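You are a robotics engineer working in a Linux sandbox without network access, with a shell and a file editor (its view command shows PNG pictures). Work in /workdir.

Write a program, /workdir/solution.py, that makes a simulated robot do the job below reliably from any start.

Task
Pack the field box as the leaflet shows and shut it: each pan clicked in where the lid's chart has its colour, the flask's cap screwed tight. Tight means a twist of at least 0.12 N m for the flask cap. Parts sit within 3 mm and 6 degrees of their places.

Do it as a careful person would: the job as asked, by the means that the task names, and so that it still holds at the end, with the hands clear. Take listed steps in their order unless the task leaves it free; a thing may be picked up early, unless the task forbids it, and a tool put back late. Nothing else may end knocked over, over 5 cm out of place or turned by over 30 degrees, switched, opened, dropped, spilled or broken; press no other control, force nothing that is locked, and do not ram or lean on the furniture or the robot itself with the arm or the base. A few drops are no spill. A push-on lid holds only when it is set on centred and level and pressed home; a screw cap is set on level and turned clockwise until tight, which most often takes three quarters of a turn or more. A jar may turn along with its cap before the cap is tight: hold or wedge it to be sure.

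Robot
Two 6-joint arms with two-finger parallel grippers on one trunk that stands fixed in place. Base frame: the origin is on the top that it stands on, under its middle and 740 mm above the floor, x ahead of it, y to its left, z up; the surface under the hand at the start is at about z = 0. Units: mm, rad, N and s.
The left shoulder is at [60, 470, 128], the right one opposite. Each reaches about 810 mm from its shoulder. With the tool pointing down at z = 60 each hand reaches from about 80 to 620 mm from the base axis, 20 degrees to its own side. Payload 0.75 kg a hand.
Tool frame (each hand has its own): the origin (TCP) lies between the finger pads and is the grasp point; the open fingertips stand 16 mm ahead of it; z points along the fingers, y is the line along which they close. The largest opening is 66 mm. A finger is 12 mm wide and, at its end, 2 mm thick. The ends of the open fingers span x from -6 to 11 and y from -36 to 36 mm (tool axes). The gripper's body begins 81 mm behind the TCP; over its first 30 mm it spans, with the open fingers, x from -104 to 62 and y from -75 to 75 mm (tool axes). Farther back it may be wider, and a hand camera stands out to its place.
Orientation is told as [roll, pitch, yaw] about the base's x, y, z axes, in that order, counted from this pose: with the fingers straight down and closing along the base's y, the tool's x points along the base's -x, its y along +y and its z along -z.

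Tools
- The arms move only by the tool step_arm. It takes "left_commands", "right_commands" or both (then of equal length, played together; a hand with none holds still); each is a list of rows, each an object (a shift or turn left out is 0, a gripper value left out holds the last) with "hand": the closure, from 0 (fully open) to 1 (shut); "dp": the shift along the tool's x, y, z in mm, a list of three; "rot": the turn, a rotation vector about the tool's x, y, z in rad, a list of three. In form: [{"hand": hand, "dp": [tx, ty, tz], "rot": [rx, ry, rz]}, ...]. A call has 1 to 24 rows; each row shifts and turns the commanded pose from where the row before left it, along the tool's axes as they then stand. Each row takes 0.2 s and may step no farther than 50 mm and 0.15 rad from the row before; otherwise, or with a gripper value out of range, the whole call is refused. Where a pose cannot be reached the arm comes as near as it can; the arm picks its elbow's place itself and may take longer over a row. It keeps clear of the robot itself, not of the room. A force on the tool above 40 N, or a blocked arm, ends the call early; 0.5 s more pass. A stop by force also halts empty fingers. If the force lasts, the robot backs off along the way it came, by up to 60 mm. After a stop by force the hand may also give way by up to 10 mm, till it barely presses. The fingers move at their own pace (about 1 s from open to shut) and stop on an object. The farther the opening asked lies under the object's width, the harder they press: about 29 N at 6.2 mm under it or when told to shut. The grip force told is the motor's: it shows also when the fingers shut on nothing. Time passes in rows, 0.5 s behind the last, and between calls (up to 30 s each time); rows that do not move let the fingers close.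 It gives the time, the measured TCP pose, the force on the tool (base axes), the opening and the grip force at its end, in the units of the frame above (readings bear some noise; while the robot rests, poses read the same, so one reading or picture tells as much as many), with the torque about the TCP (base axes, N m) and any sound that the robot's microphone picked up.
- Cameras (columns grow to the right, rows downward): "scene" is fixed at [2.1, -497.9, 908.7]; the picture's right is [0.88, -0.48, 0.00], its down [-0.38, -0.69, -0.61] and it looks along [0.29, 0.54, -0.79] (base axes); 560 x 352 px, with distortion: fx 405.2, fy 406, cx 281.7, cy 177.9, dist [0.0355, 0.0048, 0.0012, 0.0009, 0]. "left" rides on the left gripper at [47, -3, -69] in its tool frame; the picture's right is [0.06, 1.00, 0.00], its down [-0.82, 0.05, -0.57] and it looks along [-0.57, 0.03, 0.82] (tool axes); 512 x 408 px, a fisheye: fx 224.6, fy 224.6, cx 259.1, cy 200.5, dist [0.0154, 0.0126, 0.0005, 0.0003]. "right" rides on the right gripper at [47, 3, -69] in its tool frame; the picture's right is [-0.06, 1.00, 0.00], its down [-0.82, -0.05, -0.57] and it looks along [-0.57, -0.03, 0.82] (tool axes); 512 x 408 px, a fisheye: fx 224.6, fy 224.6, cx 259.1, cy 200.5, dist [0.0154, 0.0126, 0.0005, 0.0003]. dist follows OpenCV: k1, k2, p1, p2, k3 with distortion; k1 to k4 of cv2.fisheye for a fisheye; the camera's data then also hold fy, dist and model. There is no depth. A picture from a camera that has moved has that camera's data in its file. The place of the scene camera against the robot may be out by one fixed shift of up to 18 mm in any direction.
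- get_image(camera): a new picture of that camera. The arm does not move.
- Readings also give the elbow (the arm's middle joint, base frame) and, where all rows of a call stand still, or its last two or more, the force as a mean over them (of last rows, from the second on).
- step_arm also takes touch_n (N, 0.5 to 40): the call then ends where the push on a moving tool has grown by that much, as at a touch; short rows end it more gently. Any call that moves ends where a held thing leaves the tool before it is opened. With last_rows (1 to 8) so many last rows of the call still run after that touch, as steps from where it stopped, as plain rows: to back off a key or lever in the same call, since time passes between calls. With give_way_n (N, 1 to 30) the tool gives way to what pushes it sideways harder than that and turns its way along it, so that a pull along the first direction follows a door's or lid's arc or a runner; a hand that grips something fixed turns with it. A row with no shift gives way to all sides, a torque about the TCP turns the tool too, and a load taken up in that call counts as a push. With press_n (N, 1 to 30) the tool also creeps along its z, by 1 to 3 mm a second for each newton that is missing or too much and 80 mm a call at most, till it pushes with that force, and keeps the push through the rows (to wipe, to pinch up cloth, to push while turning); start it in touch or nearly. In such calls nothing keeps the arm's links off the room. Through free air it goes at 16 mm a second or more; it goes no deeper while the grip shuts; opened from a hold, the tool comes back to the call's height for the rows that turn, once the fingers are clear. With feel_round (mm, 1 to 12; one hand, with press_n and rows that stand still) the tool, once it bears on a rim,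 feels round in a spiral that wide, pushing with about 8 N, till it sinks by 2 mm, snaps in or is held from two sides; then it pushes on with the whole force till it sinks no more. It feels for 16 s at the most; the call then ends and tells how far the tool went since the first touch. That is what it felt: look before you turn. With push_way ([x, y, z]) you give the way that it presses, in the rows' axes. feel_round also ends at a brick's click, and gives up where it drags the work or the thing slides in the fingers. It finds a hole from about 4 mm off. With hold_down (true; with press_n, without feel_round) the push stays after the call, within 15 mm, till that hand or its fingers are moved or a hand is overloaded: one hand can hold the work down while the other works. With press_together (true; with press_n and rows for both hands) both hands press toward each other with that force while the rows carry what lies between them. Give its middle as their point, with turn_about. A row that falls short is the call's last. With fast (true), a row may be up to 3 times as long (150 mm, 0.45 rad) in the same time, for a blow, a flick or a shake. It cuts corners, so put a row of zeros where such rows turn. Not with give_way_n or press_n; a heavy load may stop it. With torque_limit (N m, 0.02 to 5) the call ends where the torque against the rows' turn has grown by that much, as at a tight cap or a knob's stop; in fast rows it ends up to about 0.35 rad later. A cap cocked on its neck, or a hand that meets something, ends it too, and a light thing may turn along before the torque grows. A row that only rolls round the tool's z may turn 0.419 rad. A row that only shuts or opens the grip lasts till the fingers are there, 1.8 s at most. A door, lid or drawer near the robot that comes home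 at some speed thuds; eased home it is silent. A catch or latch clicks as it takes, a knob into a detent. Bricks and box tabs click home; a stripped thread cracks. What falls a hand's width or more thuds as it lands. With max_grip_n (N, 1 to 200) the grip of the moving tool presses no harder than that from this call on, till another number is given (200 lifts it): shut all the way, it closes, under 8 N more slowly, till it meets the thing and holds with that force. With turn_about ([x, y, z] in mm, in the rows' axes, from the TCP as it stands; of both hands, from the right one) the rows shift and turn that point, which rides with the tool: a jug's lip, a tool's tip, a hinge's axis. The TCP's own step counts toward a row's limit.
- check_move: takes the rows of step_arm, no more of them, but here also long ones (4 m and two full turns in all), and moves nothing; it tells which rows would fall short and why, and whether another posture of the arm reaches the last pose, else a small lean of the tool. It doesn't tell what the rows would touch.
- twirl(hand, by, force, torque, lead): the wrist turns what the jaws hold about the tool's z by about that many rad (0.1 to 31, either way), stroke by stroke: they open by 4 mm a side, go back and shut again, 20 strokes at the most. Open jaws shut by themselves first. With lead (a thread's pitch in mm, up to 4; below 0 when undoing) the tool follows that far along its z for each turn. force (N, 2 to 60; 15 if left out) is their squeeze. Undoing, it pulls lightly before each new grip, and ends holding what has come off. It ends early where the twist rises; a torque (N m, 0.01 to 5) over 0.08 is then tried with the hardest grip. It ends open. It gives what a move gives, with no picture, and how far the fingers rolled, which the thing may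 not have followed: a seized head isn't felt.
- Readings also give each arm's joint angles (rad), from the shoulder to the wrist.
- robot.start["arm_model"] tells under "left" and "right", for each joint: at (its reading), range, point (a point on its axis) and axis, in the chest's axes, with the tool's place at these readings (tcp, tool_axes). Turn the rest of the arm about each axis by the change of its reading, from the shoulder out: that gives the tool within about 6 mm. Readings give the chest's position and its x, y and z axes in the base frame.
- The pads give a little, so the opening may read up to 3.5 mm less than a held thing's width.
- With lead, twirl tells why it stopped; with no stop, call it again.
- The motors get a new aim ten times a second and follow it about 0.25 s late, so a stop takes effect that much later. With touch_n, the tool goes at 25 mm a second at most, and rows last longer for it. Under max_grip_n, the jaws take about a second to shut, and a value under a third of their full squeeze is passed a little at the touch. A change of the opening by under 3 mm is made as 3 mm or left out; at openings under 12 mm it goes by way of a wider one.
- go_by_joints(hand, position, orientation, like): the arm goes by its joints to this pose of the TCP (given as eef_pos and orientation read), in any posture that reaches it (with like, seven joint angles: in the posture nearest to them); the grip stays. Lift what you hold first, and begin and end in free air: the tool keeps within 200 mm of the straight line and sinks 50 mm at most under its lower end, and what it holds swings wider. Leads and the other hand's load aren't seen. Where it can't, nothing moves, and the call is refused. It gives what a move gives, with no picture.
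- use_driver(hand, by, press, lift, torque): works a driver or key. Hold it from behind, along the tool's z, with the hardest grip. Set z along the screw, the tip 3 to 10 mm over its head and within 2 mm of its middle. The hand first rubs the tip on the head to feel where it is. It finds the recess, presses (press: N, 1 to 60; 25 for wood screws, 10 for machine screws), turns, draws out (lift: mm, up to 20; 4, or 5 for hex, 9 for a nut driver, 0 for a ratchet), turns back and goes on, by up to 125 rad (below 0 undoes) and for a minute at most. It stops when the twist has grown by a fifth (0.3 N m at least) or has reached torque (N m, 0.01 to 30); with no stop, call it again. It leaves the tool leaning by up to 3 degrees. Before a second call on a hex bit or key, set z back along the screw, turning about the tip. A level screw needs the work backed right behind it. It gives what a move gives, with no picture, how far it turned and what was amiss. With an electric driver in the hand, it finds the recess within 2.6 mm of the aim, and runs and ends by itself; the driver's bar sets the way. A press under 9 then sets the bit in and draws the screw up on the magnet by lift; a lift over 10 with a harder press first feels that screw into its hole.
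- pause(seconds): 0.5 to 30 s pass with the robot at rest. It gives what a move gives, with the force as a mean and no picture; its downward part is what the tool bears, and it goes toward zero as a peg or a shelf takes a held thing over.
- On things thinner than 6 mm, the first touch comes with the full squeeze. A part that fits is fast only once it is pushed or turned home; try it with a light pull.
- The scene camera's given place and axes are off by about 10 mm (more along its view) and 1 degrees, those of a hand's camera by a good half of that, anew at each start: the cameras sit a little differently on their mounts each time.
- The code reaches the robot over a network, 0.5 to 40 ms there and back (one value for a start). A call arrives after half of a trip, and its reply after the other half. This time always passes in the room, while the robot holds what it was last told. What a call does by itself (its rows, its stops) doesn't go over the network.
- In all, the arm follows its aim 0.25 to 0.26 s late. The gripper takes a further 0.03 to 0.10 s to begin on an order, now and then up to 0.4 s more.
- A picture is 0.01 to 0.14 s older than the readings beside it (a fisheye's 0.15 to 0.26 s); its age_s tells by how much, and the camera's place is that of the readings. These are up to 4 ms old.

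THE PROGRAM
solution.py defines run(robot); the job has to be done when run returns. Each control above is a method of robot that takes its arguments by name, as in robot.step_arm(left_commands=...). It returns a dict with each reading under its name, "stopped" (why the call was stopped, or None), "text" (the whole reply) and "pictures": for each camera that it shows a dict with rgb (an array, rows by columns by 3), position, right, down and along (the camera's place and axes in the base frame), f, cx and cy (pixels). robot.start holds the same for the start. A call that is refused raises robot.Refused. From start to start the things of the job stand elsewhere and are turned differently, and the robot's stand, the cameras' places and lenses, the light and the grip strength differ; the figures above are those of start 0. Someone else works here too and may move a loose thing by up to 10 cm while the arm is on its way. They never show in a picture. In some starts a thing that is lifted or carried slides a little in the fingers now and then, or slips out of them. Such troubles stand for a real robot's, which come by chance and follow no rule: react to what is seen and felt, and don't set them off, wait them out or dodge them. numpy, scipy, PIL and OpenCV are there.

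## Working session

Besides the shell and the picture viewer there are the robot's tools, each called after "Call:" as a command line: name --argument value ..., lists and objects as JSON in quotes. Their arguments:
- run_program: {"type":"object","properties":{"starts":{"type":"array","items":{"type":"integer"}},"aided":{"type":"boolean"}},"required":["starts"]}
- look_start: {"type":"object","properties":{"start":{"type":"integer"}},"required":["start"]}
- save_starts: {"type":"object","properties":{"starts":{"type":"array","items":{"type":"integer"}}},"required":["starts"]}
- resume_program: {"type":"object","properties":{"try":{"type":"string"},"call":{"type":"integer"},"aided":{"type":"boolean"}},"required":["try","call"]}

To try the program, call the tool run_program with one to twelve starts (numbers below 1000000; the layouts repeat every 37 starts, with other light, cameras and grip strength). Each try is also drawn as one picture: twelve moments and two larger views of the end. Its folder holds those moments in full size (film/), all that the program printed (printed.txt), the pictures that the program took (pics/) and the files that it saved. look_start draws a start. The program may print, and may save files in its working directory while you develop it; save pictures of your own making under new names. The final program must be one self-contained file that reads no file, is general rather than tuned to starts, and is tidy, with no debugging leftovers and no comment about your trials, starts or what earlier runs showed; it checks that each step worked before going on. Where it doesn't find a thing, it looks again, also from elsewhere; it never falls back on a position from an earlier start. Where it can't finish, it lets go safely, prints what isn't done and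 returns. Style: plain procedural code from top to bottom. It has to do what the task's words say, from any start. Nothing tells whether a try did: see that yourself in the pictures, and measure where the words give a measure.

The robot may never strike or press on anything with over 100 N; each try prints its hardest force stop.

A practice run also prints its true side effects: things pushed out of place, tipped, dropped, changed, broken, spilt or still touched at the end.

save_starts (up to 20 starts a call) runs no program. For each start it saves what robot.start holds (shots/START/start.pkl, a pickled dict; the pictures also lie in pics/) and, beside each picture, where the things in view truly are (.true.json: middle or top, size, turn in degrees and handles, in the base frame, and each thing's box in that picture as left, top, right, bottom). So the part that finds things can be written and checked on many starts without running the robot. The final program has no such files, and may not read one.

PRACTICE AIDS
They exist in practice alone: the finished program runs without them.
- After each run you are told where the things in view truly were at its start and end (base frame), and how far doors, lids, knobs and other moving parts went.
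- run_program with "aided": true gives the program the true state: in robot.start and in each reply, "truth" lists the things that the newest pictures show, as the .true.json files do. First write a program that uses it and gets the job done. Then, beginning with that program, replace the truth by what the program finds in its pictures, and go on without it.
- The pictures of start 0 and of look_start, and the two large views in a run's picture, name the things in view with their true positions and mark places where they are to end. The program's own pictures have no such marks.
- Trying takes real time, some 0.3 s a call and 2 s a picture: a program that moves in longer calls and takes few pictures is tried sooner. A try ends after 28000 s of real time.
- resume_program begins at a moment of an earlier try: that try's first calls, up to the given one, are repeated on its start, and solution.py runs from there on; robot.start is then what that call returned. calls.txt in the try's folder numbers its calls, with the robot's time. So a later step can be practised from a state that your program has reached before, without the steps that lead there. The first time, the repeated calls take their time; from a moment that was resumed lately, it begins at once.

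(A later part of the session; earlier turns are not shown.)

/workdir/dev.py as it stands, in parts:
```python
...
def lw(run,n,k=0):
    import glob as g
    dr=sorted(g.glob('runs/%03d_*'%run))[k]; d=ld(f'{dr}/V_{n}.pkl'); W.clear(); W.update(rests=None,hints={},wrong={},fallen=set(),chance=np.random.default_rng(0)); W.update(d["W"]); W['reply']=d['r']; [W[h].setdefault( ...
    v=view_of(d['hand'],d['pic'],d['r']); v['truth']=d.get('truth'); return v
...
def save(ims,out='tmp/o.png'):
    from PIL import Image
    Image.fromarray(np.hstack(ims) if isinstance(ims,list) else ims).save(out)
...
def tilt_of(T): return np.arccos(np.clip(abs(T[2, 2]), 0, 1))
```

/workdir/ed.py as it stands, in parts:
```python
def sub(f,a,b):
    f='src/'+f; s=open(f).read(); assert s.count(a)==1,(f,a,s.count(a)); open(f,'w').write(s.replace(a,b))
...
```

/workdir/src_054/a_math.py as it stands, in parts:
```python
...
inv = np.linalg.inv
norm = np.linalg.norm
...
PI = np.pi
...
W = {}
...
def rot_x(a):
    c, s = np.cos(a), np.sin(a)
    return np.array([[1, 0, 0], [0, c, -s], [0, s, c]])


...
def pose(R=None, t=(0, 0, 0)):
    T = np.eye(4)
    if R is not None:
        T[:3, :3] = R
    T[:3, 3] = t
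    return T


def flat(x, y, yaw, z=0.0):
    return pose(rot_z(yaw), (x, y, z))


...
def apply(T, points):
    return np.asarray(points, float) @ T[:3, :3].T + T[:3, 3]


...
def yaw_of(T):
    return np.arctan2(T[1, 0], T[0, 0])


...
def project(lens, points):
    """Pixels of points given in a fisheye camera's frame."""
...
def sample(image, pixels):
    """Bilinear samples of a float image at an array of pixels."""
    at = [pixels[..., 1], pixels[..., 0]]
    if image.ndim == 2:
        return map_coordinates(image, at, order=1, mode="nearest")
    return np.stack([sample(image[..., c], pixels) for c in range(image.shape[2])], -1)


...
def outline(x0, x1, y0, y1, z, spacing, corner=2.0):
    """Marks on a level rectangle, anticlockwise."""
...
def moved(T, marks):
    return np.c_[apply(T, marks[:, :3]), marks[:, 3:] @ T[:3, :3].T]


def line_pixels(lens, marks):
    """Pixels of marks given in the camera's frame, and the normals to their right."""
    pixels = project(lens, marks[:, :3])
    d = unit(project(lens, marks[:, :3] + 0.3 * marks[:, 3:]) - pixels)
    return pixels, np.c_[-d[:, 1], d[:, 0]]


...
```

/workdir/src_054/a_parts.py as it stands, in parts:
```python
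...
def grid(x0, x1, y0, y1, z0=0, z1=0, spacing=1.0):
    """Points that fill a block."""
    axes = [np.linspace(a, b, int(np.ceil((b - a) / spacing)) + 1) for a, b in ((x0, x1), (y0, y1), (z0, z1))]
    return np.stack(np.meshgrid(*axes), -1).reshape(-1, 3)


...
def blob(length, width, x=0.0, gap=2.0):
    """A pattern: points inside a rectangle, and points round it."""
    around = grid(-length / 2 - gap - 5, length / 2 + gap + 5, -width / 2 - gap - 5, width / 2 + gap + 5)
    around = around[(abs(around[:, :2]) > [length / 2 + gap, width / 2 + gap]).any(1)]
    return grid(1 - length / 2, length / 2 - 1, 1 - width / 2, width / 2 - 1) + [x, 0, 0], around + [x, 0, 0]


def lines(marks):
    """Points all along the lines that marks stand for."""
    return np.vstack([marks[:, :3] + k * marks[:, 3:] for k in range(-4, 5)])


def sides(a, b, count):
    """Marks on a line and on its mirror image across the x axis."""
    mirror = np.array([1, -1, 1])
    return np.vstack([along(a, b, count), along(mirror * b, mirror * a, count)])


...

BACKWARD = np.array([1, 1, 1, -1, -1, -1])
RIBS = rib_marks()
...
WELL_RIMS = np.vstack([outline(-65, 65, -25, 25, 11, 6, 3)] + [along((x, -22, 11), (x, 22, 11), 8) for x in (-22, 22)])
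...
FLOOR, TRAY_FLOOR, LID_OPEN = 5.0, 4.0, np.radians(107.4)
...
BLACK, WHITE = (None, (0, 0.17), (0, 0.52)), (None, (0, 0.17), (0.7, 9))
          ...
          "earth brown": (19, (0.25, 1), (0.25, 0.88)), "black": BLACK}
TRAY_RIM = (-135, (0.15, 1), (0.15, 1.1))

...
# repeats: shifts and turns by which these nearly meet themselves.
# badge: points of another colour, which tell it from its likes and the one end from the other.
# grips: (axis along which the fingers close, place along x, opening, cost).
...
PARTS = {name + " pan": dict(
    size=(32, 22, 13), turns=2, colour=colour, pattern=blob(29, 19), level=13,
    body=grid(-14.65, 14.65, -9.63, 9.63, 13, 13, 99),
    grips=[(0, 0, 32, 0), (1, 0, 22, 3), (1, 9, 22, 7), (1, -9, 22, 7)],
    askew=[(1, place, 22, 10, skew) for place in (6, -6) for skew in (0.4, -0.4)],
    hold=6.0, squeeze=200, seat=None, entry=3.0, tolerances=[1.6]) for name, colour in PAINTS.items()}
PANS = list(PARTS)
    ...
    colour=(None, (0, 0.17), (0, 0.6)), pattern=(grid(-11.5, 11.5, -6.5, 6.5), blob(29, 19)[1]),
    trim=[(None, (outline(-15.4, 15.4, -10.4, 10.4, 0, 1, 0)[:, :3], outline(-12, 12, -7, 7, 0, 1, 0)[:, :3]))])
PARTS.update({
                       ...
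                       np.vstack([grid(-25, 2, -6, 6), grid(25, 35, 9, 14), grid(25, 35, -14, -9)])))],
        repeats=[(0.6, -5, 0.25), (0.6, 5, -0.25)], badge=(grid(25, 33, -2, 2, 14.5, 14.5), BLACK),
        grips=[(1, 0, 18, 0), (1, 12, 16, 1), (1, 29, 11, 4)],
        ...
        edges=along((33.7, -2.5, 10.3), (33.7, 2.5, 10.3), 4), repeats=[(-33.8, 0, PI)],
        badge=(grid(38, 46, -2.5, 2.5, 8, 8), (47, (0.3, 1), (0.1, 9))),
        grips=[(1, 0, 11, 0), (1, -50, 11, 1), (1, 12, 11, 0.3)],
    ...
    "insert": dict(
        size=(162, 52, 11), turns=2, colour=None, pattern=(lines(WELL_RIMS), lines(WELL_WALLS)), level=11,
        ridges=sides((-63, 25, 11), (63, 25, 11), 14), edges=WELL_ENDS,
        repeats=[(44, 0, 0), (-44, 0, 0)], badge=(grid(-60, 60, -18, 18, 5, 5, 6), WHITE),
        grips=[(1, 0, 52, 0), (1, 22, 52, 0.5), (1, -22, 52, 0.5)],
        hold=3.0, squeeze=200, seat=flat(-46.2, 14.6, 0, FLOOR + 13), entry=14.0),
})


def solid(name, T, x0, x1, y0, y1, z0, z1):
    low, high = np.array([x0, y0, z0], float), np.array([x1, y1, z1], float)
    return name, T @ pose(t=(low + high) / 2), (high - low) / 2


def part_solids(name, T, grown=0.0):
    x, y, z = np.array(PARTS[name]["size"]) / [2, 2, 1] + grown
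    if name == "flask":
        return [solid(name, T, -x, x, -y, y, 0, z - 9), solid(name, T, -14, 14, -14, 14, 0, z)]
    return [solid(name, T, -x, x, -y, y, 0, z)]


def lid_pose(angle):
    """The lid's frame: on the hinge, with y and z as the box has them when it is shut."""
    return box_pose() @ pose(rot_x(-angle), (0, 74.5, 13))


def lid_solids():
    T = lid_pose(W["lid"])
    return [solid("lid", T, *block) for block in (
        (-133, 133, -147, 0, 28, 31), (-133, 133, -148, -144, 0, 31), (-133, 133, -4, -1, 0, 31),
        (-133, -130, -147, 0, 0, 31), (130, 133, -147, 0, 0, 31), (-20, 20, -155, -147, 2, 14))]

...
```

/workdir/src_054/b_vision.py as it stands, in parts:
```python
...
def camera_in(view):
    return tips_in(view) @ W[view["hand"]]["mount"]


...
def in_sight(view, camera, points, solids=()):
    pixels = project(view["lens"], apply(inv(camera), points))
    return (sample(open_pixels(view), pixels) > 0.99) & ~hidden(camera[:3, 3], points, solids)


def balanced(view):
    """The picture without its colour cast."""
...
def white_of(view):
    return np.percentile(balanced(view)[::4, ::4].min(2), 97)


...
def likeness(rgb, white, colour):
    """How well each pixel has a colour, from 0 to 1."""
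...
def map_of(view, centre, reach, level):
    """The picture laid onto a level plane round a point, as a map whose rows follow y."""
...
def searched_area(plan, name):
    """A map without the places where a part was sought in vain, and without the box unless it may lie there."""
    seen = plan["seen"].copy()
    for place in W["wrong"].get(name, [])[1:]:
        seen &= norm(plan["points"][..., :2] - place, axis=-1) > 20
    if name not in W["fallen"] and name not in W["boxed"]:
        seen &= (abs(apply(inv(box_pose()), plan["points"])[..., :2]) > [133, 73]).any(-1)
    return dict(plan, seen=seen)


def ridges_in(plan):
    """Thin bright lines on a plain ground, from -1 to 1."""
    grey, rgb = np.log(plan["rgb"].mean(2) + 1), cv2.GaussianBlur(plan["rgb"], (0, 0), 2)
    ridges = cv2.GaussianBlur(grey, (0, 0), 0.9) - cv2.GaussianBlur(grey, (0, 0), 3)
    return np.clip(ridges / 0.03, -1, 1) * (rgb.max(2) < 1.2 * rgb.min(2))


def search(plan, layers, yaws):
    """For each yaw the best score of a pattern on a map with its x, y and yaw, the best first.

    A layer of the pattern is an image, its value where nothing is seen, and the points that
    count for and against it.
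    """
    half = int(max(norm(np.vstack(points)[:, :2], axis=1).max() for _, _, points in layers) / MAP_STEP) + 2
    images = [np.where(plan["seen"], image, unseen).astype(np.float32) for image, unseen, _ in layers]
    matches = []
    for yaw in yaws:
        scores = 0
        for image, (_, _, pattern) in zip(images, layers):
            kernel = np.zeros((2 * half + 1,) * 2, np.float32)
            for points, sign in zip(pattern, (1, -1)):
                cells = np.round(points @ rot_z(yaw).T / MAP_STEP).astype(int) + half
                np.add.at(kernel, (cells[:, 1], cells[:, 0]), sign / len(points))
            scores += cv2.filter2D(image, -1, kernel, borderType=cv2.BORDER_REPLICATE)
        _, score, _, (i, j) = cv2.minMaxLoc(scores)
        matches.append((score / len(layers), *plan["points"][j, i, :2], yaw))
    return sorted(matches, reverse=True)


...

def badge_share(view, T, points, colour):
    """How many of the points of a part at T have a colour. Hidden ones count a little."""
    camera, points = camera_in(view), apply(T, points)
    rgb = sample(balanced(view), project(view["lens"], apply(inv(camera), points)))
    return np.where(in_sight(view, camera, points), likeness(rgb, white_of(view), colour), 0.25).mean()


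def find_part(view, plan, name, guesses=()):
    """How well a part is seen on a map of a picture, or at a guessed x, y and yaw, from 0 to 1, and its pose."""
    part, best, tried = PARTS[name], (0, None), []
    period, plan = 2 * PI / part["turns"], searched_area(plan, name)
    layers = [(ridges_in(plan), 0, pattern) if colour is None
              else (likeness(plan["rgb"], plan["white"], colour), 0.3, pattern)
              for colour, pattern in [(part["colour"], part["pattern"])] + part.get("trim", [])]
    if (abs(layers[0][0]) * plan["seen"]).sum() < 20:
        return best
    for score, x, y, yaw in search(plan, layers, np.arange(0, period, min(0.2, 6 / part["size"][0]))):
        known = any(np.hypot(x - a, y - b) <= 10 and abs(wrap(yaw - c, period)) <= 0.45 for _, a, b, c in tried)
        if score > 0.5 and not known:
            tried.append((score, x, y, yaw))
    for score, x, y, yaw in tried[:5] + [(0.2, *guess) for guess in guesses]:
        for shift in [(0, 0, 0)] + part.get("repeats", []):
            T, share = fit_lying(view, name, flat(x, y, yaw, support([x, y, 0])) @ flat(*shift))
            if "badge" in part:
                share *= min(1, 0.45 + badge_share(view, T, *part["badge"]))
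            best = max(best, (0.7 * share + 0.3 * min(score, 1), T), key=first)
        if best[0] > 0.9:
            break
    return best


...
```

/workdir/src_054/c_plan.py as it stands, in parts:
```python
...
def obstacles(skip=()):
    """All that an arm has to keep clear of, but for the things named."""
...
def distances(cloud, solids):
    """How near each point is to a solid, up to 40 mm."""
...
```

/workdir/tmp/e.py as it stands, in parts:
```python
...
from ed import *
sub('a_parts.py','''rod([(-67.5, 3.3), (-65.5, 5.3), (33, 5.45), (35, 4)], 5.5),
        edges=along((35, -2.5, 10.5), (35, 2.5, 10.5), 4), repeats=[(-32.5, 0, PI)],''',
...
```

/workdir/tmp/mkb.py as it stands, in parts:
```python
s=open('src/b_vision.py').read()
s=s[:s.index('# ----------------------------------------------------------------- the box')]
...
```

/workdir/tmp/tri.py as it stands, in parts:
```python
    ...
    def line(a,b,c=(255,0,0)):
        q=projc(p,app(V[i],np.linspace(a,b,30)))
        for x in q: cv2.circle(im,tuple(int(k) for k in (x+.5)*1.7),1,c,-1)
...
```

```bash
cd /workdir; cat ed.py; cat > tmp/e1.py <<'E'
import sys; sys.path.insert(0,'.')
from ed import *
sub('a_parts.py','''def lines(marks):''','''def frame(x, y):
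    """Points all round a rectangle with these half sides."""
    return outline(-x, x, -y, y, 0, 1, 0)[:, :3]


def lines(marks):''')
sub('a_parts.py','''    trim=[(None, (outline(-15.4, 15.4, -10.4, 10.4, 0, 1, 0)[:, :3], outline(-12, 12, -7, 7, 0, 1, 0)[:, :3]))])''','''    trim=[(None, (frame(15.4, 10.4), frame(12, 7)))])''')
sub('a_parts.py','''# badge: points of another colour, which tell it from its likes and the one end from the other.''','''# badges: points, their colour and the way they face. They tell it from its likes and the one end from the other.''')
sub('a_parts.py','''badge=(grid(25, 33, -2, 2, 14.5, 14.5), BLACK),''','''badges=[(grid(25, 33, -2, 2, 14.5, 14.5), BLACK, UP)],''')
sub('a_parts.py','''badge=(grid(38, 46, -2.5, 2.5, 8, 8), (47, (0.3, 1), (0.1, 9))),''','''badges=[(grid(38, 46, -2.5, 2.5, 8, 8), (47, (0.3, 1), (0.1, 9)), UP)],''')
sub('a_parts.py','''badge=(grid(-60, 60, -18, 18, 5, 5, 6), WHITE),''','''badges=[(grid(-60, 60, -18, 18, 5, 5, 6), WHITE, UP)],''')
sub('a_parts.py','''BACKWARD = np.array([1, 1, 1, -1, -1, -1])''','''UP, BACKWARD = (0, 0, 1), np.array([1, 1, 1, -1, -1, -1])''')
sub('a_parts.py','''        hold=3.0, squeeze=200, seat=flat(-46.2, 14.6, 0, FLOOR + 13), entry=14.0),
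})
''','''        hold=3.0, squeeze=200, seat=flat(-46.2, 14.6, 0, FLOOR + 13), entry=14.0),
})
KIT = list(PARTS)


def toppled(size, tilt, paint=None):
    """A pan that has fallen over, as a part of its own, with its paint down or facing along y.

    It is searched by the white face that is up. Set down `tipped`, it falls onto its next face.
    """
    x, y, z = np.array(size) / [2, 2, 1]
    badges = [(grid(4 - x, x - 4, 3 - y, y - 3, z, z, 2), (None, (0, 0.17), (0.55, 9)), UP)]
    if paint:
        badges.append((grid(4 - x, x - 4, y, y, 6, z - 5, 2), (*paint[:2], (0.4 * paint[2][0], paint[2][1])), (0, 1, 0)))
    return dict(
        size=size, turns=1 if paint else 2, colour=None, pattern=(frame(x - 1.5, y - 1.5), frame(x + 2, y + 2)), level=z,
        edges=outline(-x, x, -y, y, z, 2.5) * BACKWARD, repeats=[(0, 0, PI)] if paint else [], badges=badges,
        grips=[(0, 0, size[0], 0)], hold=max(6, z - 11), squeeze=200, seat=None, entry=3.0,
        tipped=pose(rot_x(tilt), (0, -y, 0)) @ pose(t=(0, y, 0)))


TOPPLED = {name: {name + " upside down": toppled((32, 22, 13), 1.2),
                  name + " on its side": toppled((32, 13, 22), 0.8, PARTS[name]["colour"]),
                  name + " on its end": toppled((22, 13, 32), 0.8, PARTS[name]["colour"])} for name in PANS}
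PARTS.update(item for ways in TOPPLED.values() for item in ways.items())
''')
sub('b_vision.py','''def badge_share(view, T, points, colour):
    """How many of the points of a part at T have a colour. Hidden ones count a little."""
    camera, points = camera_in(view), apply(T, points)
    rgb = sample(balanced(view), project(view["lens"], apply(inv(camera), points)))
    return np.where(in_sight(view, camera, points), likeness(rgb, white_of(view), colour), 0.25).mean()
''','''def badge_share(view, T, points, colour, facing):
    """How many of the points of a part at T have a colour. Hidden ones and those seen edge-on count a little."""
    camera, points = camera_in(view), apply(T, points)
    rays = camera[:3, 3] - points
    shown = in_sight(view, camera, points) & (rays @ T[:3, :3] @ facing > (norm(rays, axis=1) / 36) ** 2)
    rgb = sample(balanced(view), project(view["lens"], apply(inv(camera), points)))
    return np.where(shown, likeness(rgb, white_of(view), colour), 0.25).mean()
''')
sub('b_vision.py','''            if "badge" in part:
                share *= min(1, 0.45 + badge_share(view, T, *part["badge"]))
''','''            for badge in part.get("badges", []):
                share *= min(1, 0.45 + badge_share(view, T, *badge))
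''')
E
python3 tmp/e1.py; cat > tmp/tp.py <<'E'
exec(open('dev.py').read())
import time
def known(run,k,names):
    out={}
    dr=sorted(glob.glob('runs/%03d_*'%run))[k]
    return len(glob.glob(dr+'/V_*.pkl'))
def test(run,k,ns,pan,spots):
    for n in ns:
        v=lw(run,n,k); W['fallen']=set(PARTS); t0=time.time(); line=[]
        for lie in TOPPLED[pan]:
            plan=map_of(v,camera_in(v)[:3,3],220,PARTS[lie]['level']+4)
            q,T=find_part(v,plan,lie)
            if T is None: line.append('%-38s'%'-'); continue
            d=min(norm(T[:2,3]-s) for s in spots)
            line.append('%.2f %s %4.0f %4.0f z%3.0f y%5.0f t%3.0f     '%(q,'HIT ' if d<8 else 'miss',*T[:3,3],np.degrees(yaw_of(T)),np.degrees(tilt_of(T))))
        print(n,v['hand'][0],'%4.0f %4.0f %4.0f'%tuple(camera_in(v)[:3,3]),'|'.join(line),'%.1fs'%(time.time()-t0))
if __name__=='__main__':
    test(54,1,range(17,45),'lemon pan',[np.array([182,95])])
E
python3 tmp/tp.py
```

```text
def sub(f,a,b):
    f='src/'+f; s=open(f).read(); assert s.count(a)==1,(f,a,s.count(a)); open(f,'w').write(s.replace(a,b))
def cut(f,a,b,new):
    f='src/'+f; s=open(f).read(); i=s.index(a); j=s.index(b,i) if b else len(s); open(f,'w').write(s[:i]+new+s[j:])
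17 l  119   91  304 0.79 miss  219   89 z  5 y  167 t  0     |0.70 HIT   182   94 z  5 y   65 t  0     |0.70 HIT   177   89 z  5 y -115 t  0      3.6s
18 l  198  111  304 1.00 miss  290  -24 z 21 y  169 t 11     |0.79 HIT   184   94 z  5 y   65 t  0     |0.70 HIT   182   90 z  5 y   64 t  0      3.1s
19 l  142   42  310 0.81 miss  183   47 z  5 y  169 t  0     |0.79 HIT   176   96 z 22 y -114 t 13     |0.71 miss  229 -157 z  4 y  166 t  0      5.6s
20 l  220   62  307 0.91 miss  331  -36 z  5 y   77 t  0     |0.75 HIT   184   94 z  5 y   65 t  0     |0.70 HIT   187   98 z  5 y -116 t  0      2.8s
21 l  142  164  303 0.79 miss  182   50 z  5 y  166 t  0     |0.79 HIT   181   94 z  5 y   65 t  0     |0.70 HIT   178   92 z  5 y   65 t  0      2.6s
22 l  216  195  304 0.81 miss  329   13 z 14 y  163 t 17     |0.79 HIT   183   94 z  5 y   64 t  0     |0.70 miss  186  102 z  5 y   65 t  0      2.9s
23 r  210 -166  292 0.79 miss  185   26 z  5 y  168 t  0     |0.61 miss  160   22 z  5 y  -13 t  0     |0.64 miss  237 -176 z  4 y  -12 t  0      2.8s
24 r  150 -141  292 0.73 miss  182   28 z 10 y  161 t 21     |0.62 miss  221 -316 z  4 y  170 t  0     |0.60 miss  174   70 z  5 y  -94 t  0      4.9s
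25 l  292   59  310 0.78 miss  293  -24 z 24 y  -12 t  5     |0.66 miss  460 -132 z  0 y  -91 t  0     |0.60 miss  454 -100 z  0 y  -90 t  0      4.0s
26 l  365  105  300 0.89 HIT   184   93 z 17 y   69 t 18     |1.00 HIT   182   95 z  5 y -116 t  0     |0.87 miss  190  100 z  5 y -114 t  0      2.6s
27 l  320  147  305 0.86 miss  292  -26 z  7 y  166 t 11     |0.76 miss  368  218 z 20 y -177 t  9     |0.68 miss  374  217 z  4 y    3 t  0      3.9s
28 l  377  201  307 0.79 HIT   178   89 z  5 y   66 t  0     |0.94 HIT   181   94 z  5 y -117 t  0     |0.87 HIT   186   94 z  5 y -116 t  0      3.6s
29 l  163  298  304 0.66 miss  287  204 z  4 y  178 t  0     |0.59 miss  313  417 z  4 y   -5 t  0     |0.55 miss  312  413 z  4 y   -7 t  0      4.8s
30 l  225  353  305 0.67 miss  410  206 z  4 y   18 t  0     |0.70 miss  371  231 z  8 y -177 t 13     |0.68 miss  369  233 z  4 y  178 t  0      4.1s
31 r  375 -171  296 0.60 miss  330   46 z  8 y   75 t 10     |0.54 miss  273 -208 z  4 y   78 t  0     |0.54 miss  464 -176 z  0 y  -91 t  0      4.4s
32 r  328 -126  292 0.73 miss  262 -207 z  4 y   79 t  0     |0.69 miss  462 -142 z  0 y  -91 t  0     |0.71 miss  457 -123 z  0 y  -90 t  0      3.9s
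33 l  323  307  309 0.64 miss  409  205 z  4 y    1 t  0     |0.60 miss  369  228 z 14 y  177 t  8     |0.68 miss  370  229 z 16 y   -0 t  9      4.5s
34 l  357  381  307 0.54 miss  385  336 z  4 y  175 t  0     |0.53 miss  285  204 z  4 y -178 t  0     |0.72 miss  145  265 z  1 y  145 t 29      4.6s
35 r  222 -343  292 0.76 miss  248 -213 z 14 y  170 t  1     |0.60 miss  249 -208 z  4 y  -13 t  0     |0.62 miss  211 -324 z  4 y  166 t  0      7.9s
36 r  174 -298  294 0.69 miss  228 -215 z  4 y   77 t  0     |0.62 miss  246 -206 z  4 y  -13 t  0     |0.54 miss  211 -264 z  4 y  -99 t  0      5.0s
37 l  244  464  306 0.66 miss  379  258 z  9 y   -0 t 12     |0.57 miss  358  424 z  4 y  178 t  0     |0.62 miss  351  242 z 10 y -180 t 14      3.7s
38 l  254  525  307 0.65 miss  190  424 z 14 y -179 t 10     |0.49 miss  186  451 z  0 y -177 t  0     |0.51 miss  184  454 z  0 y    5 t  0      4.4s
39 r  360 -369  294 0.80 miss  239 -257 z  4 y  164 t  0     |0.54 miss  262 -269 z  4 y   79 t  0     |0.64 miss  236 -328 z 11 y  170 t 13      5.1s
40 r  331 -309  291 0.77 miss  240 -317 z  4 y   79 t  0     |0.64 miss  247 -317 z  4 y   79 t  0     |0.64 miss  460 -130 z  0 y  -90 t  0      3.5s
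41 l  325  458  305 0.60 miss  413  261 z  4 y   91 t  0     |0.74 miss  366  239 z 19 y   -1 t 25     |0.70 miss  370  242 z 15 y -180 t 20      3.8s
42 l  335  521  305 0.70 miss  389  421 z  4 y    1 t  0     |0.42 miss  191  451 z  0 y    5 t  0     |0.54 miss  192  454 z  0 y   16 t  0      3.6s
43 r  261 -519  292 0.63 miss  311 -384 z 15 y  169 t 16     |0.72 miss  220 -337 z  4 y  -12 t  0     |0.69 miss  215 -342 z  4 y  -12 t  0      3.3s
44 r  266 -450  294 0.52 miss  321 -384 z 16 y  168 t  9     |0.43 miss  353 -386 z  4 y   74 t  0     |0.38 miss  176 -472 z  0 y   89 t  0      3.2s
```

```bash
cd /workdir; cat > tmp/tm.py <<'E'
exec(open('dev.py').read())
rows=[]
for run,k,n,lev in ((54,1,18,26),(54,1,26,26),(55,1,17,17),(55,1,14,17)):
    v=lw(run,n,k); plan=map_of(v,camera_in(v)[:3,3],220,lev)
    grey=np.log(plan['rgb'].min(2)+1).astype(np.float32)
    th=np.clip(cv2.morphologyEx(grey,cv2.MORPH_TOPHAT,np.ones((23,23),np.uint8))/0.15,0,1)
    th2=np.clip((grey-cv2.medianBlur(np.clip(grey*40,0,255).astype(np.uint8),41)/40)/0.15,-1,1)*.5+.5
    g=lambda a:np.repeat((np.clip(a*plan['seen'],0,1)*255).astype(np.uint8)[...,None],3,2)
    rows.append(np.hstack([np.clip(plan['rgb']*1.3,0,255).astype(np.uint8),g(ridges_in(plan)*.5+.5),g(th),g(th2)])[::-1])
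save(np.vstack(rows))
E
python3 tmp/tm.py
```

```text
(no output)
```

View /workdir/tmp/o.png

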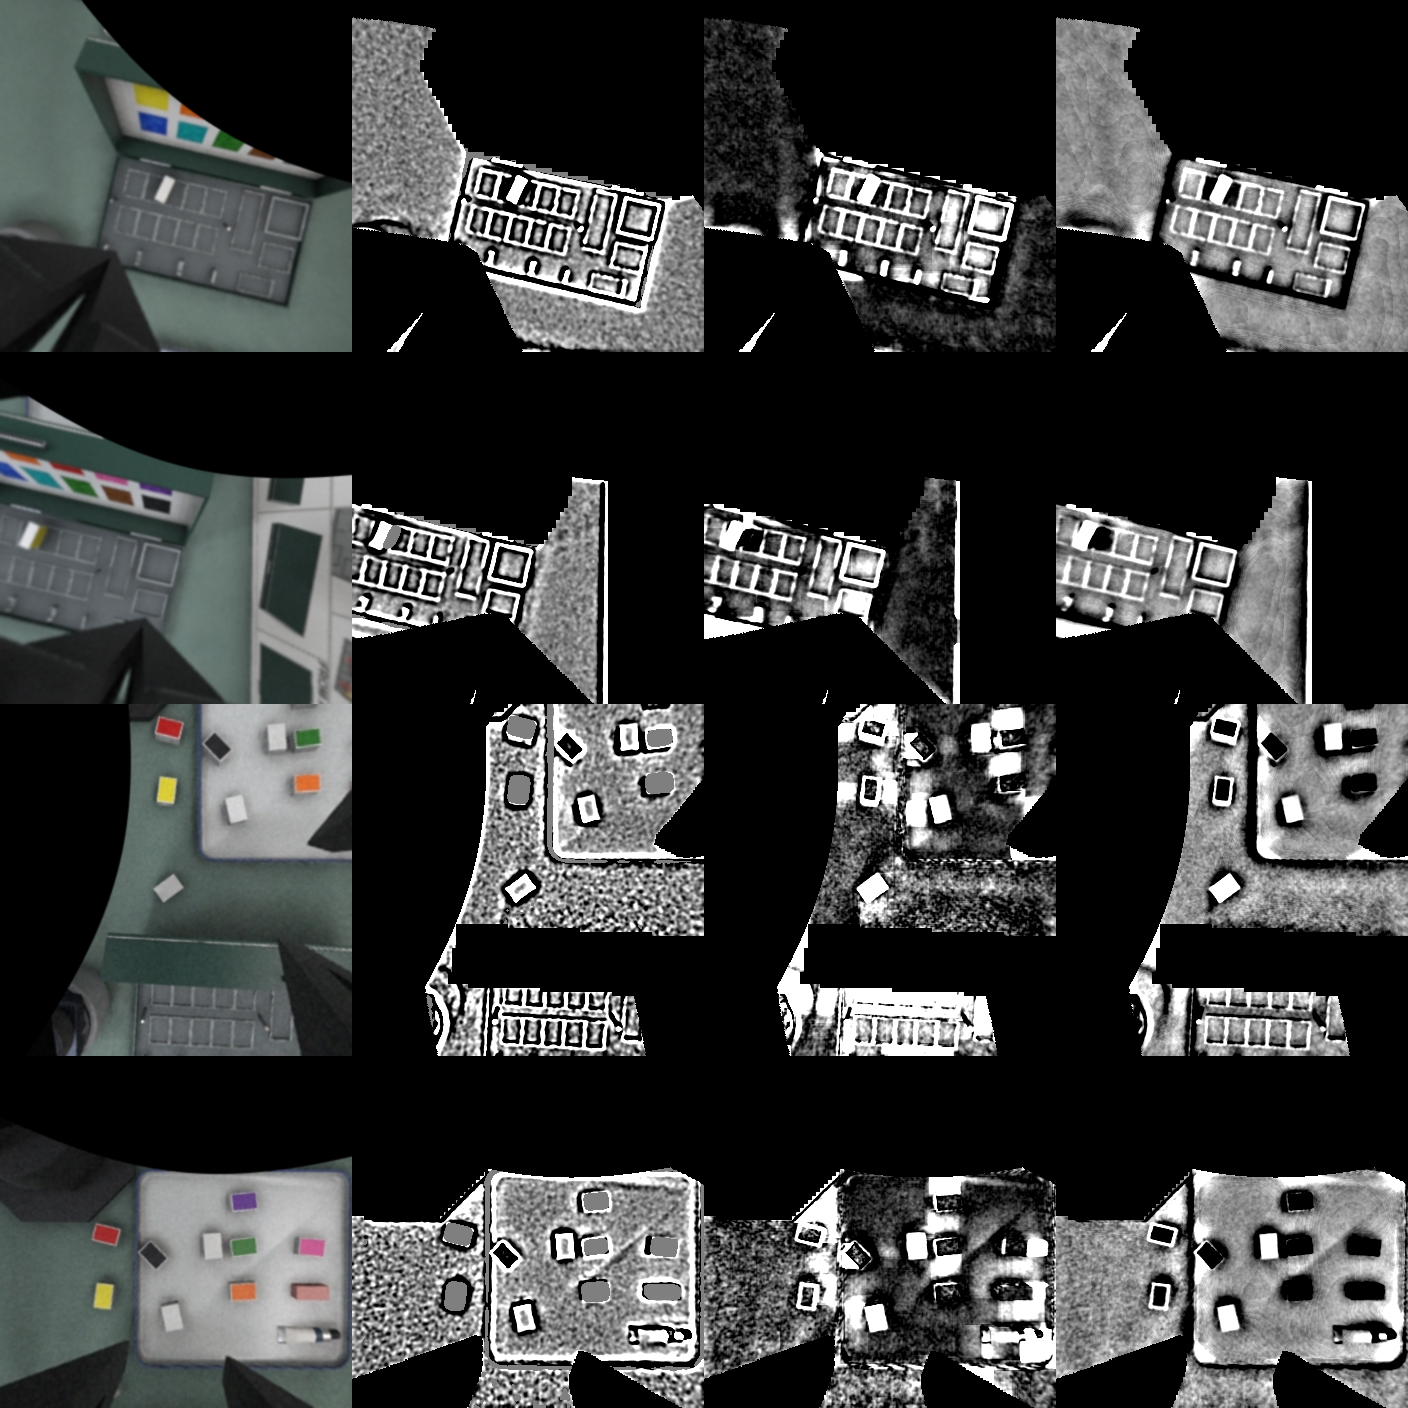

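```bash
cd /workdir; cat > tmp/e1.py <<'E'
import sys; sys.path.insert(0,'.')
from ed import *
sub('a_parts.py','''TRAY_RIM = (''','''# In place of a colour: thin bright lines, and patches that are paler than the ground round them.
RIDGE, PATCH = "ridge", "patch"
TRAY_RIM = (''')
sub('a_parts.py','''trim=[(None, (frame(15.4''','''trim=[(RIDGE, (frame(15.4''')
sub('a_parts.py','''turns=2, colour=None, pattern=(lines(WELL_RIMS)''','''turns=2, colour=RIDGE, pattern=(lines(WELL_RIMS)''')
sub('a_parts.py','''        size=size, turns=1 if paint else 2, colour=None, pattern=(frame(x - 1.5, y - 1.5), frame(x + 2, y + 2)), level=z,
''','''        size=size, turns=1 if paint else 2, colour=PATCH, pattern=blob(*size[:2]), level=z,
        trim=[(RIDGE, (frame(x - 1.5, y - 1.5), frame(x + 2, y + 2)))],
''')
sub('b_vision.py','''def search(plan, layers, yaws):''','''def layer_of(plan, colour):
    """How well each cell of a map has a colour, and what to take for that where nothing is seen."""
    if colour == RIDGE:
        return ridges_in(plan), 0
    if colour == PATCH:
        pale = np.clip(plan["rgb"].min(2), 1, 255)
        return np.clip((pale / cv2.medianBlur(pale.astype(np.uint8), 41) - 1) / 0.12, 0, 1), 0.3
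    return likeness(plan["rgb"], plan["white"], colour), 0.3


def search(plan, layers, yaws):''')
sub('b_vision.py','''    layers = [(ridges_in(plan), 0, pattern) if colour is None
              else (likeness(plan["rgb"], plan["white"], colour), 0.3, pattern)
              for colour, pattern in''','''    layers = [(*layer_of(plan, colour), pattern)
              for colour, pattern in''')
sub('b_vision.py','''def find_part(view''','''def face_share(view, T, marks):
    """Along how much of its outline a face at T is evenly white and brighter than what lies round it."""
    camera, marks = camera_in(view), moved(T, marks)
    pixels, normals = line_pixels(view["lens"], moved(inv(camera), marks))
    step = normals * max(2, 2 * view["lens"]["f"] / norm((camera - T)[:3, 3]))
    inside, outside = (sample(cv2.blur(view["pale"], (2, 2)), pixels + 0.5 + side * step) for side in (1, -1))
    even = (abs(inside - np.median(inside)) < 0.06) & (outside < inside - 0.04)
    return np.where(in_sight(view, camera, marks[:, :3]), even, 0.5).mean()


def find_part(view''')
sub('b_vision.py','''                share *= min(1, 0.45 + badge_share(view, T, *badge))
''','''                share *= min(1, 0.45 + badge_share(view, T, *badge))
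            if part["colour"] == PATCH:
                share *= face_share(view, T, part["edges"])
''')
E
python3 tmp/e1.py; python3 tmp/tp.py
```

```text
17 l  119   91  304 0.46 HIT   181   94 z  5 y   64 t  0     |0.70 HIT   182   94 z  5 y   65 t  0     |0.62 HIT   182   99 z  5 y -117 t  0      5.9s
18 l  198  111  304 0.43 HIT   181   97 z 16 y   64 t  6     |0.79 HIT   184   94 z  5 y   65 t  0     |0.62 HIT   186   99 z  5 y   65 t  0      4.2s
19 l  142   42  310 0.51 miss  239   69 z  5 y  167 t 12     |0.73 HIT   176   96 z 22 y -114 t 13     |0.62 miss  172   89 z 17 y -114 t  8      5.2s
20 l  220   62  307 0.51 miss  331  -36 z  5 y   77 t  0     |0.75 HIT   184   94 z  5 y   65 t  0     |0.62 HIT   187   98 z  5 y   65 t  0      4.8s
21 l  142  164  303 0.38 miss  182   50 z  5 y  166 t  0     |0.79 HIT   181   94 z  5 y   65 t  0     |0.62 HIT   178   92 z  5 y   65 t  0      5.4s
22 l  216  195  304 0.49 miss  148  110 z  5 y  166 t  0     |0.79 HIT   183   94 z  5 y   64 t  0     |0.60 miss  186  102 z  5 y   65 t  0      7.7s
23 r  210 -166  292 0.37 miss  328  -41 z  9 y   80 t 13     |0.36 miss  136   27 z  5 y  -10 t  0     |0.33 miss  132   26 z  5 y   78 t  0      7.3s
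24 r  150 -141  292 0.39 miss  146 -194 z  4 y   78 t  0     |0.31 miss  317   28 z  5 y  -13 t  0     |0.37 miss  174   70 z  5 y   87 t  0      5.2s
25 l  292   59  310 0.39 miss  333   10 z  5 y  167 t  0     |0.58 miss  460 -132 z  0 y  -91 t  0     |0.46 miss  454 -101 z  0 y  -89 t  0      6.4s
26 l  365  105  300 0.40 miss  336   11 z  5 y  168 t  0     |1.00 HIT   182   95 z  5 y -116 t  0     |0.76 HIT   186   91 z  5 y -116 t  0      3.7s
27 l  320  147  305 0.74 miss  321   18 z 23 y  166 t 15     |0.75 miss  368  218 z 20 y -177 t  9     |0.60 miss  374  217 z  4 y    3 t  0      7.6s
28 l  377  201  307 0.35 miss  224   79 z  5 y  168 t  0     |0.87 HIT   181   94 z  5 y -117 t  0     |0.73 HIT   186   94 z  5 y -116 t  0      8.4s
29 l  163  298  304 0.46 miss  287  204 z  4 y  178 t  0     |0.35 miss  313  417 z  4 y   -5 t  0     |0.34 miss  311  409 z  1 y   -0 t 10      5.3s
30 l  225  353  305 0.41 miss  410  206 z  4 y   18 t  0     |0.31 miss  151  394 z  0 y   44 t  0     |0.40 miss  405  219 z  4 y -103 t  0      4.6s
31 r  375 -171  296 0.47 miss  242 -248 z 13 y  165 t 12     |0.37 miss  168 -194 z  4 y   77 t  0     |0.43 miss  464 -176 z  0 y  -91 t  0      5.0s
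32 r  328 -126  292 0.63 miss  239 -249 z  2 y  164 t  4     |0.46 miss  461 -169 z  0 y  -92 t  0     |0.62 miss  457 -123 z  0 y  -90 t  0      5.5s
33 l  323  307  309 0.40 miss  409  205 z  4 y    1 t  0     |0.56 miss  369  228 z 14 y  177 t  8     |0.60 miss  370  229 z 16 y   -0 t  9      4.3s
34 l  357  381  307 0.27 miss  420  413 z  4 y   94 t  0     |0.27 miss  420  276 z  4 y  -91 t  0     |0.25 miss  413  272 z  4 y  174 t  0      4.3s
35 r  222 -343  292 0.63 miss  230 -298 z  4 y  163 t  0     |0.28 miss  165 -141 z  4 y   66 t  0     |0.27 miss  129 -342 z  4 y  116 t  0      4.4s
36 r  174 -298  294 0.72 miss  224 -296 z 29 y  169 t  3     |0.37 miss  246 -206 z  4 y  -13 t  0     |0.35 miss  234 -298 z  4 y   78 t  0      4.6s
37 l  244  464  306 0.37 miss  378  258 z  8 y   -0 t 12     |0.34 miss  367  424 z  4 y   -0 t  0     |0.35 miss  446  242 z  0 y  -93 t  0      4.3s
38 l  254  525  307 0.37 miss  188  423 z  4 y    3 t  0     |0.33 miss  229  430 z  4 y  179 t  0     |0.32 miss  225  432 z  0 y  179 t  0      4.1s
39 r  360 -369  294 0.62 miss  239 -257 z  4 y  164 t  0     |0.40 miss  151 -281 z  4 y   97 t  0     |0.40 miss  258 -307 z  4 y   77 t  0      4.7s
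40 r  331 -309  291 0.27 miss  393 -182 z  4 y  151 t  0     |0.36 miss  464 -177 z  0 y  -90 t  0     |0.55 miss  460 -131 z  0 y  -90 t  0      4.2s
41 l  325  458  305 0.34 miss  411  418 z  4 y  176 t  0     |0.56 miss  366  238 z 19 y   -1 t 25     |0.33 miss  455  242 z  0 y  -91 t  0      4.2s
42 l  335  521  305 0.38 miss  390  421 z  4 y    1 t  0     |0.37 miss  393  428 z  4 y  179 t  0     |0.33 miss  309  432 z  4 y  178 t  0      4.3s
43 r  261 -519  292 0.28 miss  354 -388 z  4 y   76 t  0     |0.28 miss  355 -392 z  4 y   74 t  0     |0.62 miss  215 -342 z  4 y  -12 t  0      4.2s
44 r  266 -450  294 0.28 miss  321 -384 z 16 y  168 t  9     |0.28 miss  126 -559 z  0 y  177 t  0     |0.35 miss  134 -555 z  0 y  176 t  0      4.1s
```

```bash
cd /workdir; cat > tmp/e1.py <<'E'
import sys; sys.path.insert(0,'.')
from ed import *
sub('b_vision.py','''    """A map without the places where a part was sought in vain, and without the box unless it may lie there."""''','''    """A map without the places where a part was sought in vain, and without the box unless it may lie there.

    A white part is not sought on the other white things.
    """''')
sub('b_vision.py','''    return dict(plan, seen=seen)''','''    if PARTS[name]["colour"] == PATCH:
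        cells = plan["points"].reshape(-1, 3) * [1, 1, 0] + [0, 0, 10]
        white = [s for s in obstacles() if s[0] in ("tube", "insert", "leaflet")]
        seen &= distances(cells, white).reshape(seen.shape) > 6
    return dict(plan, seen=seen)''')
E
python3 tmp/e1.py; cat > tmp/tp2.py <<'E'
exec(open('tmp/tp.py').read().split("if __name__")[0])
test(55,1,range(13,34),'azure pan',[np.array(s) for s in ((264,334),(141,142),(228,246))])
E
python3 tmp/tp2.py > tmp/a.txt & python3 tmp/tp.py > tmp/b.txt; wait; cat tmp/a.txt; grep -v "^[0-9]* . .* 0\.[0-5]. miss.*|0\.[0-5]. miss.*|0\.[0-5]. miss" tmp/b.txt
```

```text
13 l  164  290  290 0.95 miss  127  147 z  0 y   36 t  0     |0.50 miss  131  148 z -0 y -143 t  0     |0.53 miss  136  162 z -0 y  126 t  0      4.5s
14 l  218  353  293 1.00 HIT   264  335 z  4 y   95 t  0     |0.51 miss  209  248 z  4 y  102 t  0     |0.53 miss  215  245 z  4 y -169 t  0      5.2s
15 l  327  299  293 1.00 HIT   261  335 z  4 y   95 t  0     |0.51 HIT   268  334 z  4 y   95 t  0     |0.53 HIT   265  341 z  4 y -176 t  0      5.4s
16 l  350  378  293 1.00 HIT   263  336 z  4 y   95 t  0     |0.51 HIT   270  337 z  4 y   95 t  0     |0.56 HIT   223  248 z  4 y -166 t  0      5.4s
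17 l  137  158  291 0.98 miss  127  147 z  0 y   36 t  0     |0.50 miss  205  242 z  4 y  -78 t  0     |0.56 miss  255  315 z  4 y    4 t  0      5.2s
18 l  210  199  292 0.98 miss  128  147 z  0 y   36 t  0     |0.51 miss  129  152 z -0 y   36 t  0     |0.53 miss  141  156 z -0 y  127 t  0      5.7s
19 l  318  139  296 1.00 HIT   261  337 z  4 y   96 t  0     |0.69 miss  303  -77 z 10 y -174 t 24     |0.59 miss  303  -69 z 10 y  177 t 14      5.2s
20 l  369  203  294 1.00 miss  213  246 z  4 y  103 t  0     |0.50 HIT   222  246 z  4 y  102 t  0     |0.53 miss  225  235 z  4 y   12 t  0      4.4s
21 l  136   32  292 1.00 miss  212  248 z  4 y  103 t  0     |0.29 miss  169  -23 z  5 y   -2 t  0     |0.53 miss  208  225 z  4 y   12 t  0      4.4s
22 l  216   67  292 0.48 miss  271   17 z  5 y   85 t  0     |0.40 miss  321 -109 z  0 y  176 t  0     |0.42 miss  312 -108 z 12 y -170 t 18      5.3s
23 l  293   53  295 0.74 miss  313  -40 z  5 y  176 t  0     |0.48 miss  218  243 z  4 y  103 t  0     |0.50 miss  218  226 z  4 y   14 t  0      4.7s
24 l  353  107  295 0.91 miss  128  149 z  0 y   36 t  0     |0.55 miss  311  -78 z 13 y   -0 t 22     |0.55 miss  150  151 z -0 y  125 t  0      5.9s
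25 r  212 -172  288 0.37 miss  327  -95 z  5 y   88 t  0     |0.32 miss  319  -97 z  5 y  -89 t  0     |0.30 miss  295 -103 z  5 y   -2 t  0      5.7s
26 r  145 -143  289 0.51 miss  334 -155 z  4 y   10 t  0     |0.33 miss  202   18 z  5 y   -4 t  0     |0.33 miss  212   11 z  5 y   -2 t  0      5.2s
27 r  378 -181  293 0.33 miss  382 -148 z  4 y   11 t  0     |0.28 miss  235   16 z  5 y   -3 t  0     |0.32 miss  249    8 z  5 y   -4 t  0      5.6s
28 r  321 -125  291 0.35 miss  323  -57 z  5 y   -2 t  0     |0.32 miss  259    9 z  5 y  -93 t  0     |0.34 miss  295  -94 z  5 y  178 t  0      5.1s
29 r  222 -350  290 0.40 miss  371 -367 z  4 y    8 t  0     |0.28 miss  407 -361 z  4 y -139 t  0     |0.26 miss  188 -394 z  4 y  116 t  0      5.0s
30 r  168 -296  289 0.39 miss  321  -97 z  6 y   90 t  9     |0.30 miss  189 -393 z  4 y -179 t  0     |0.29 miss  182 -389 z  4 y  169 t  0      4.0s
31 r  356 -379  290 0.31 miss  185 -349 z  4 y   97 t  0     |0.37 miss  323 -167 z  4 y   -8 t  0     |0.39 miss  357 -173 z  4 y    8 t  0      4.4s
32 r  327 -305  290 0.32 miss  385 -159 z  4 y   96 t  0     |0.37 miss  360 -157 z 11 y -171 t 14     |0.32 miss  164 -428 z -0 y   91 t  0      3.6s
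33 l  169  330  290 1.00 miss  127  147 z  0 y   36 t  0     |0.51 miss  131  150 z -0 y -144 t  0     |0.56 miss  137  165 z -0 y  128 t  0      3.7s
17 l  119   91  304 0.46 HIT   181   94 z  5 y   64 t  0     |0.70 HIT   182   94 z  5 y   65 t  0     |0.62 HIT   182   99 z  5 y -117 t  0      4.5s
18 l  198  111  304 0.43 HIT   181   97 z 16 y   64 t  6     |0.79 HIT   184   94 z  5 y   65 t  0     |0.62 HIT   186   99 z  5 y   65 t  0      5.0s
19 l  142   42  310 0.51 miss  239   69 z  5 y  167 t 12     |0.73 HIT   176   96 z 22 y -114 t 13     |0.62 miss  172   89 z 17 y -114 t  8      5.7s
20 l  220   62  307 0.51 miss  331  -36 z  5 y   77 t  0     |0.75 HIT   184   94 z  5 y   65 t  0     |0.62 HIT   187   98 z  5 y   65 t  0      5.3s
21 l  142  164  303 0.38 miss  182   50 z  5 y  166 t  0     |0.79 HIT   181   94 z  5 y   65 t  0     |0.62 HIT   178   92 z  5 y   65 t  0      4.9s
22 l  216  195  304 0.49 miss  148  110 z  5 y  166 t  0     |0.79 HIT   183   94 z  5 y   64 t  0     |0.60 miss  186  102 z  5 y   65 t  0      5.3s
26 l  365  105  300 0.40 miss  336   11 z  5 y  168 t  0     |1.00 HIT   182   95 z  5 y -116 t  0     |0.76 HIT   186   91 z  5 y -116 t  0      3.7s
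27 l  320  147  305 0.74 miss  321   18 z 23 y  166 t 15     |0.47 miss  295  -18 z 16 y  -14 t 19     |0.56 miss  301  -16 z 15 y  168 t 17      5.3s
28 l  377  201  307 0.35 miss  224   79 z  5 y  168 t  0     |0.87 HIT   181   94 z  5 y -117 t  0     |0.73 HIT   186   94 z  5 y -116 t  0      5.0s
```

```bash
cd /workdir; cat > tmp/tp3.py <<'E'
exec(open('dev.py').read())
_fs=face_share
def stats(view,T,marks):
    camera, marks = camera_in(view), moved(T, marks)
    pixels, normals = line_pixels(view["lens"], moved(inv(camera), marks))
    step = normals * max(2, 2 * view["lens"]["f"] / norm((camera - T)[:3, 3]))
    inside, outside = (sample(cv2.blur(view["pale"], (2, 2)), pixels + 0.5 + side * step) for side in (1, -1))
    return 'val %.2f'%((np.exp(np.median(inside))-25)/white_of(view)), np.percentile(inside-outside,[10,25,50]), np.percentile(abs(inside-np.median(inside)),[50,75,90])
for run,k,pan,lie,ns in ((55,1,'azure pan',0,(13,14,15,17,18,19,20,21,23,24)),(55,1,'azure pan',1,(19,24)),(54,1,'lemon pan',0,(27,20)),(54,1,'lemon pan',1,(17,18,19,20,26,28)),(55,2,'azure pan',0,(12,13,14,15))):
    for n in ns:
        v=lw(run,n,k); W['fallen']=set(PARTS); name=list(TOPPLED[pan])[lie]
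        q,T=find_part(v,map_of(v,camera_in(v)[:3,3],220,PARTS[name]['level']+4),name)
        if T is not None: print(run,n,lie,'%.2f'%q,T[:3,3],'%.0f'%np.degrees(tilt_of(T)),*stats(v,T,PARTS[name]['edges']))
E
python3 tmp/tp3.py
```

```text
55 13 0 0.95 [126.93 146.74   0.07] 0 val 0.81 [0.57 0.63 0.68] [0.01 0.02 0.03]
55 14 0 1.00 [263.58 335.06   4.06] 0 val 1.04 [0.23 0.39 0.49] [0.01 0.02 0.02]
55 15 0 1.00 [261.38 334.84   4.05] 0 val 1.00 [0.28 0.3  0.39] [0.01 0.01 0.02]
55 17 0 0.98 [126.66 146.92   0.11] 0 val 0.84 [0.73 0.76 0.79] [0.01 0.03 0.05]
55 18 0 0.98 [128.48 147.17   0.07] 0 val 0.90 [0.56 0.62 0.67] [0.02 0.03 0.05]
55 19 0 1.00 [261.47 336.55   4.03] 0 val 1.05 [0.22 0.26 0.4 ] [0.   0.01 0.01]
55 20 0 1.00 [212.61 246.26   3.92] 0 val 1.02 [0.23 0.33 0.4 ] [0.01 0.02 0.02]
55 21 0 1.00 [211.55 247.88   3.97] 0 val 1.07 [0.17 0.19 0.25] [0.01 0.02 0.02]
55 23 0 0.74 [312.97 -40.05   5.13] 0 val 0.50 [0.03 0.06 0.09] [0.02 0.05 0.06]
55 24 0 0.91 [128.28 148.53   0.05] 0 val 0.87 [0.48 0.49 0.56] [0.01 0.02 0.02]
55 19 1 0.69 [303.48 -77.    10.15] 24 val 0.49 [0.06 0.12 0.27] [0.02 0.04 0.07]
55 24 1 0.55 [311.33 -77.71  13.13] 22 val 0.49 [0.04 0.08 0.15] [0.02 0.04 0.05]
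54 27 0 0.74 [321.06  18.37  22.7 ] 15 val 0.54 [0.06 0.08 0.1 ] [0.03 0.05 0.08]
54 20 0 0.51 [330.8  -35.81   5.  ] 0 val 0.47 [0.03 0.07 0.25] [0.07 0.11 0.15]
54 17 1 0.70 [181.91  94.12   5.18] 0 val 1.24 [0.64 0.67 0.7 ] [0.01 0.02 0.03]
54 18 1 0.79 [183.62  94.18   5.19] 0 val 1.31 [0.63 0.78 0.81] [0.01 0.02 0.02]
54 19 1 0.73 [176.11  96.04  22.12] 13 val 1.19 [0.68 0.77 0.86] [0.01 0.03 0.06]
54 20 1 0.75 [183.71  94.44   5.18] 0 val 1.28 [0.76 0.82 0.86] [0.02 0.03 0.03]
54 26 1 1.00 [181.58  95.15   5.15] 0 val 1.22 [0.56 0.63 0.78] [0.02 0.03 0.03]
54 28 1 0.87 [180.66  94.28   5.05] 0 val 1.16 [0.55 0.63 0.7 ] [0.02 0.03 0.04]
55 12 0 0.38 [273.97 216.02   5.38] 0 val 0.89 [0.03 0.04 0.09] [0.06 0.11 0.12]
55 13 0 0.34 [338.99 215.76   3.45] 0 val 0.98 [-0.01  0.02  0.07] [0.06 0.07 0.08]
55 14 0 1.00 [240.72 328.91   3.16] 0 val 1.07 [0.1  0.13 0.25] [0.01 0.01 0.02]
55 15 0 0.96 [242.61 326.82   4.16] 0 val 0.82 [0.25 0.29 0.33] [0.01 0.03 0.05]
```

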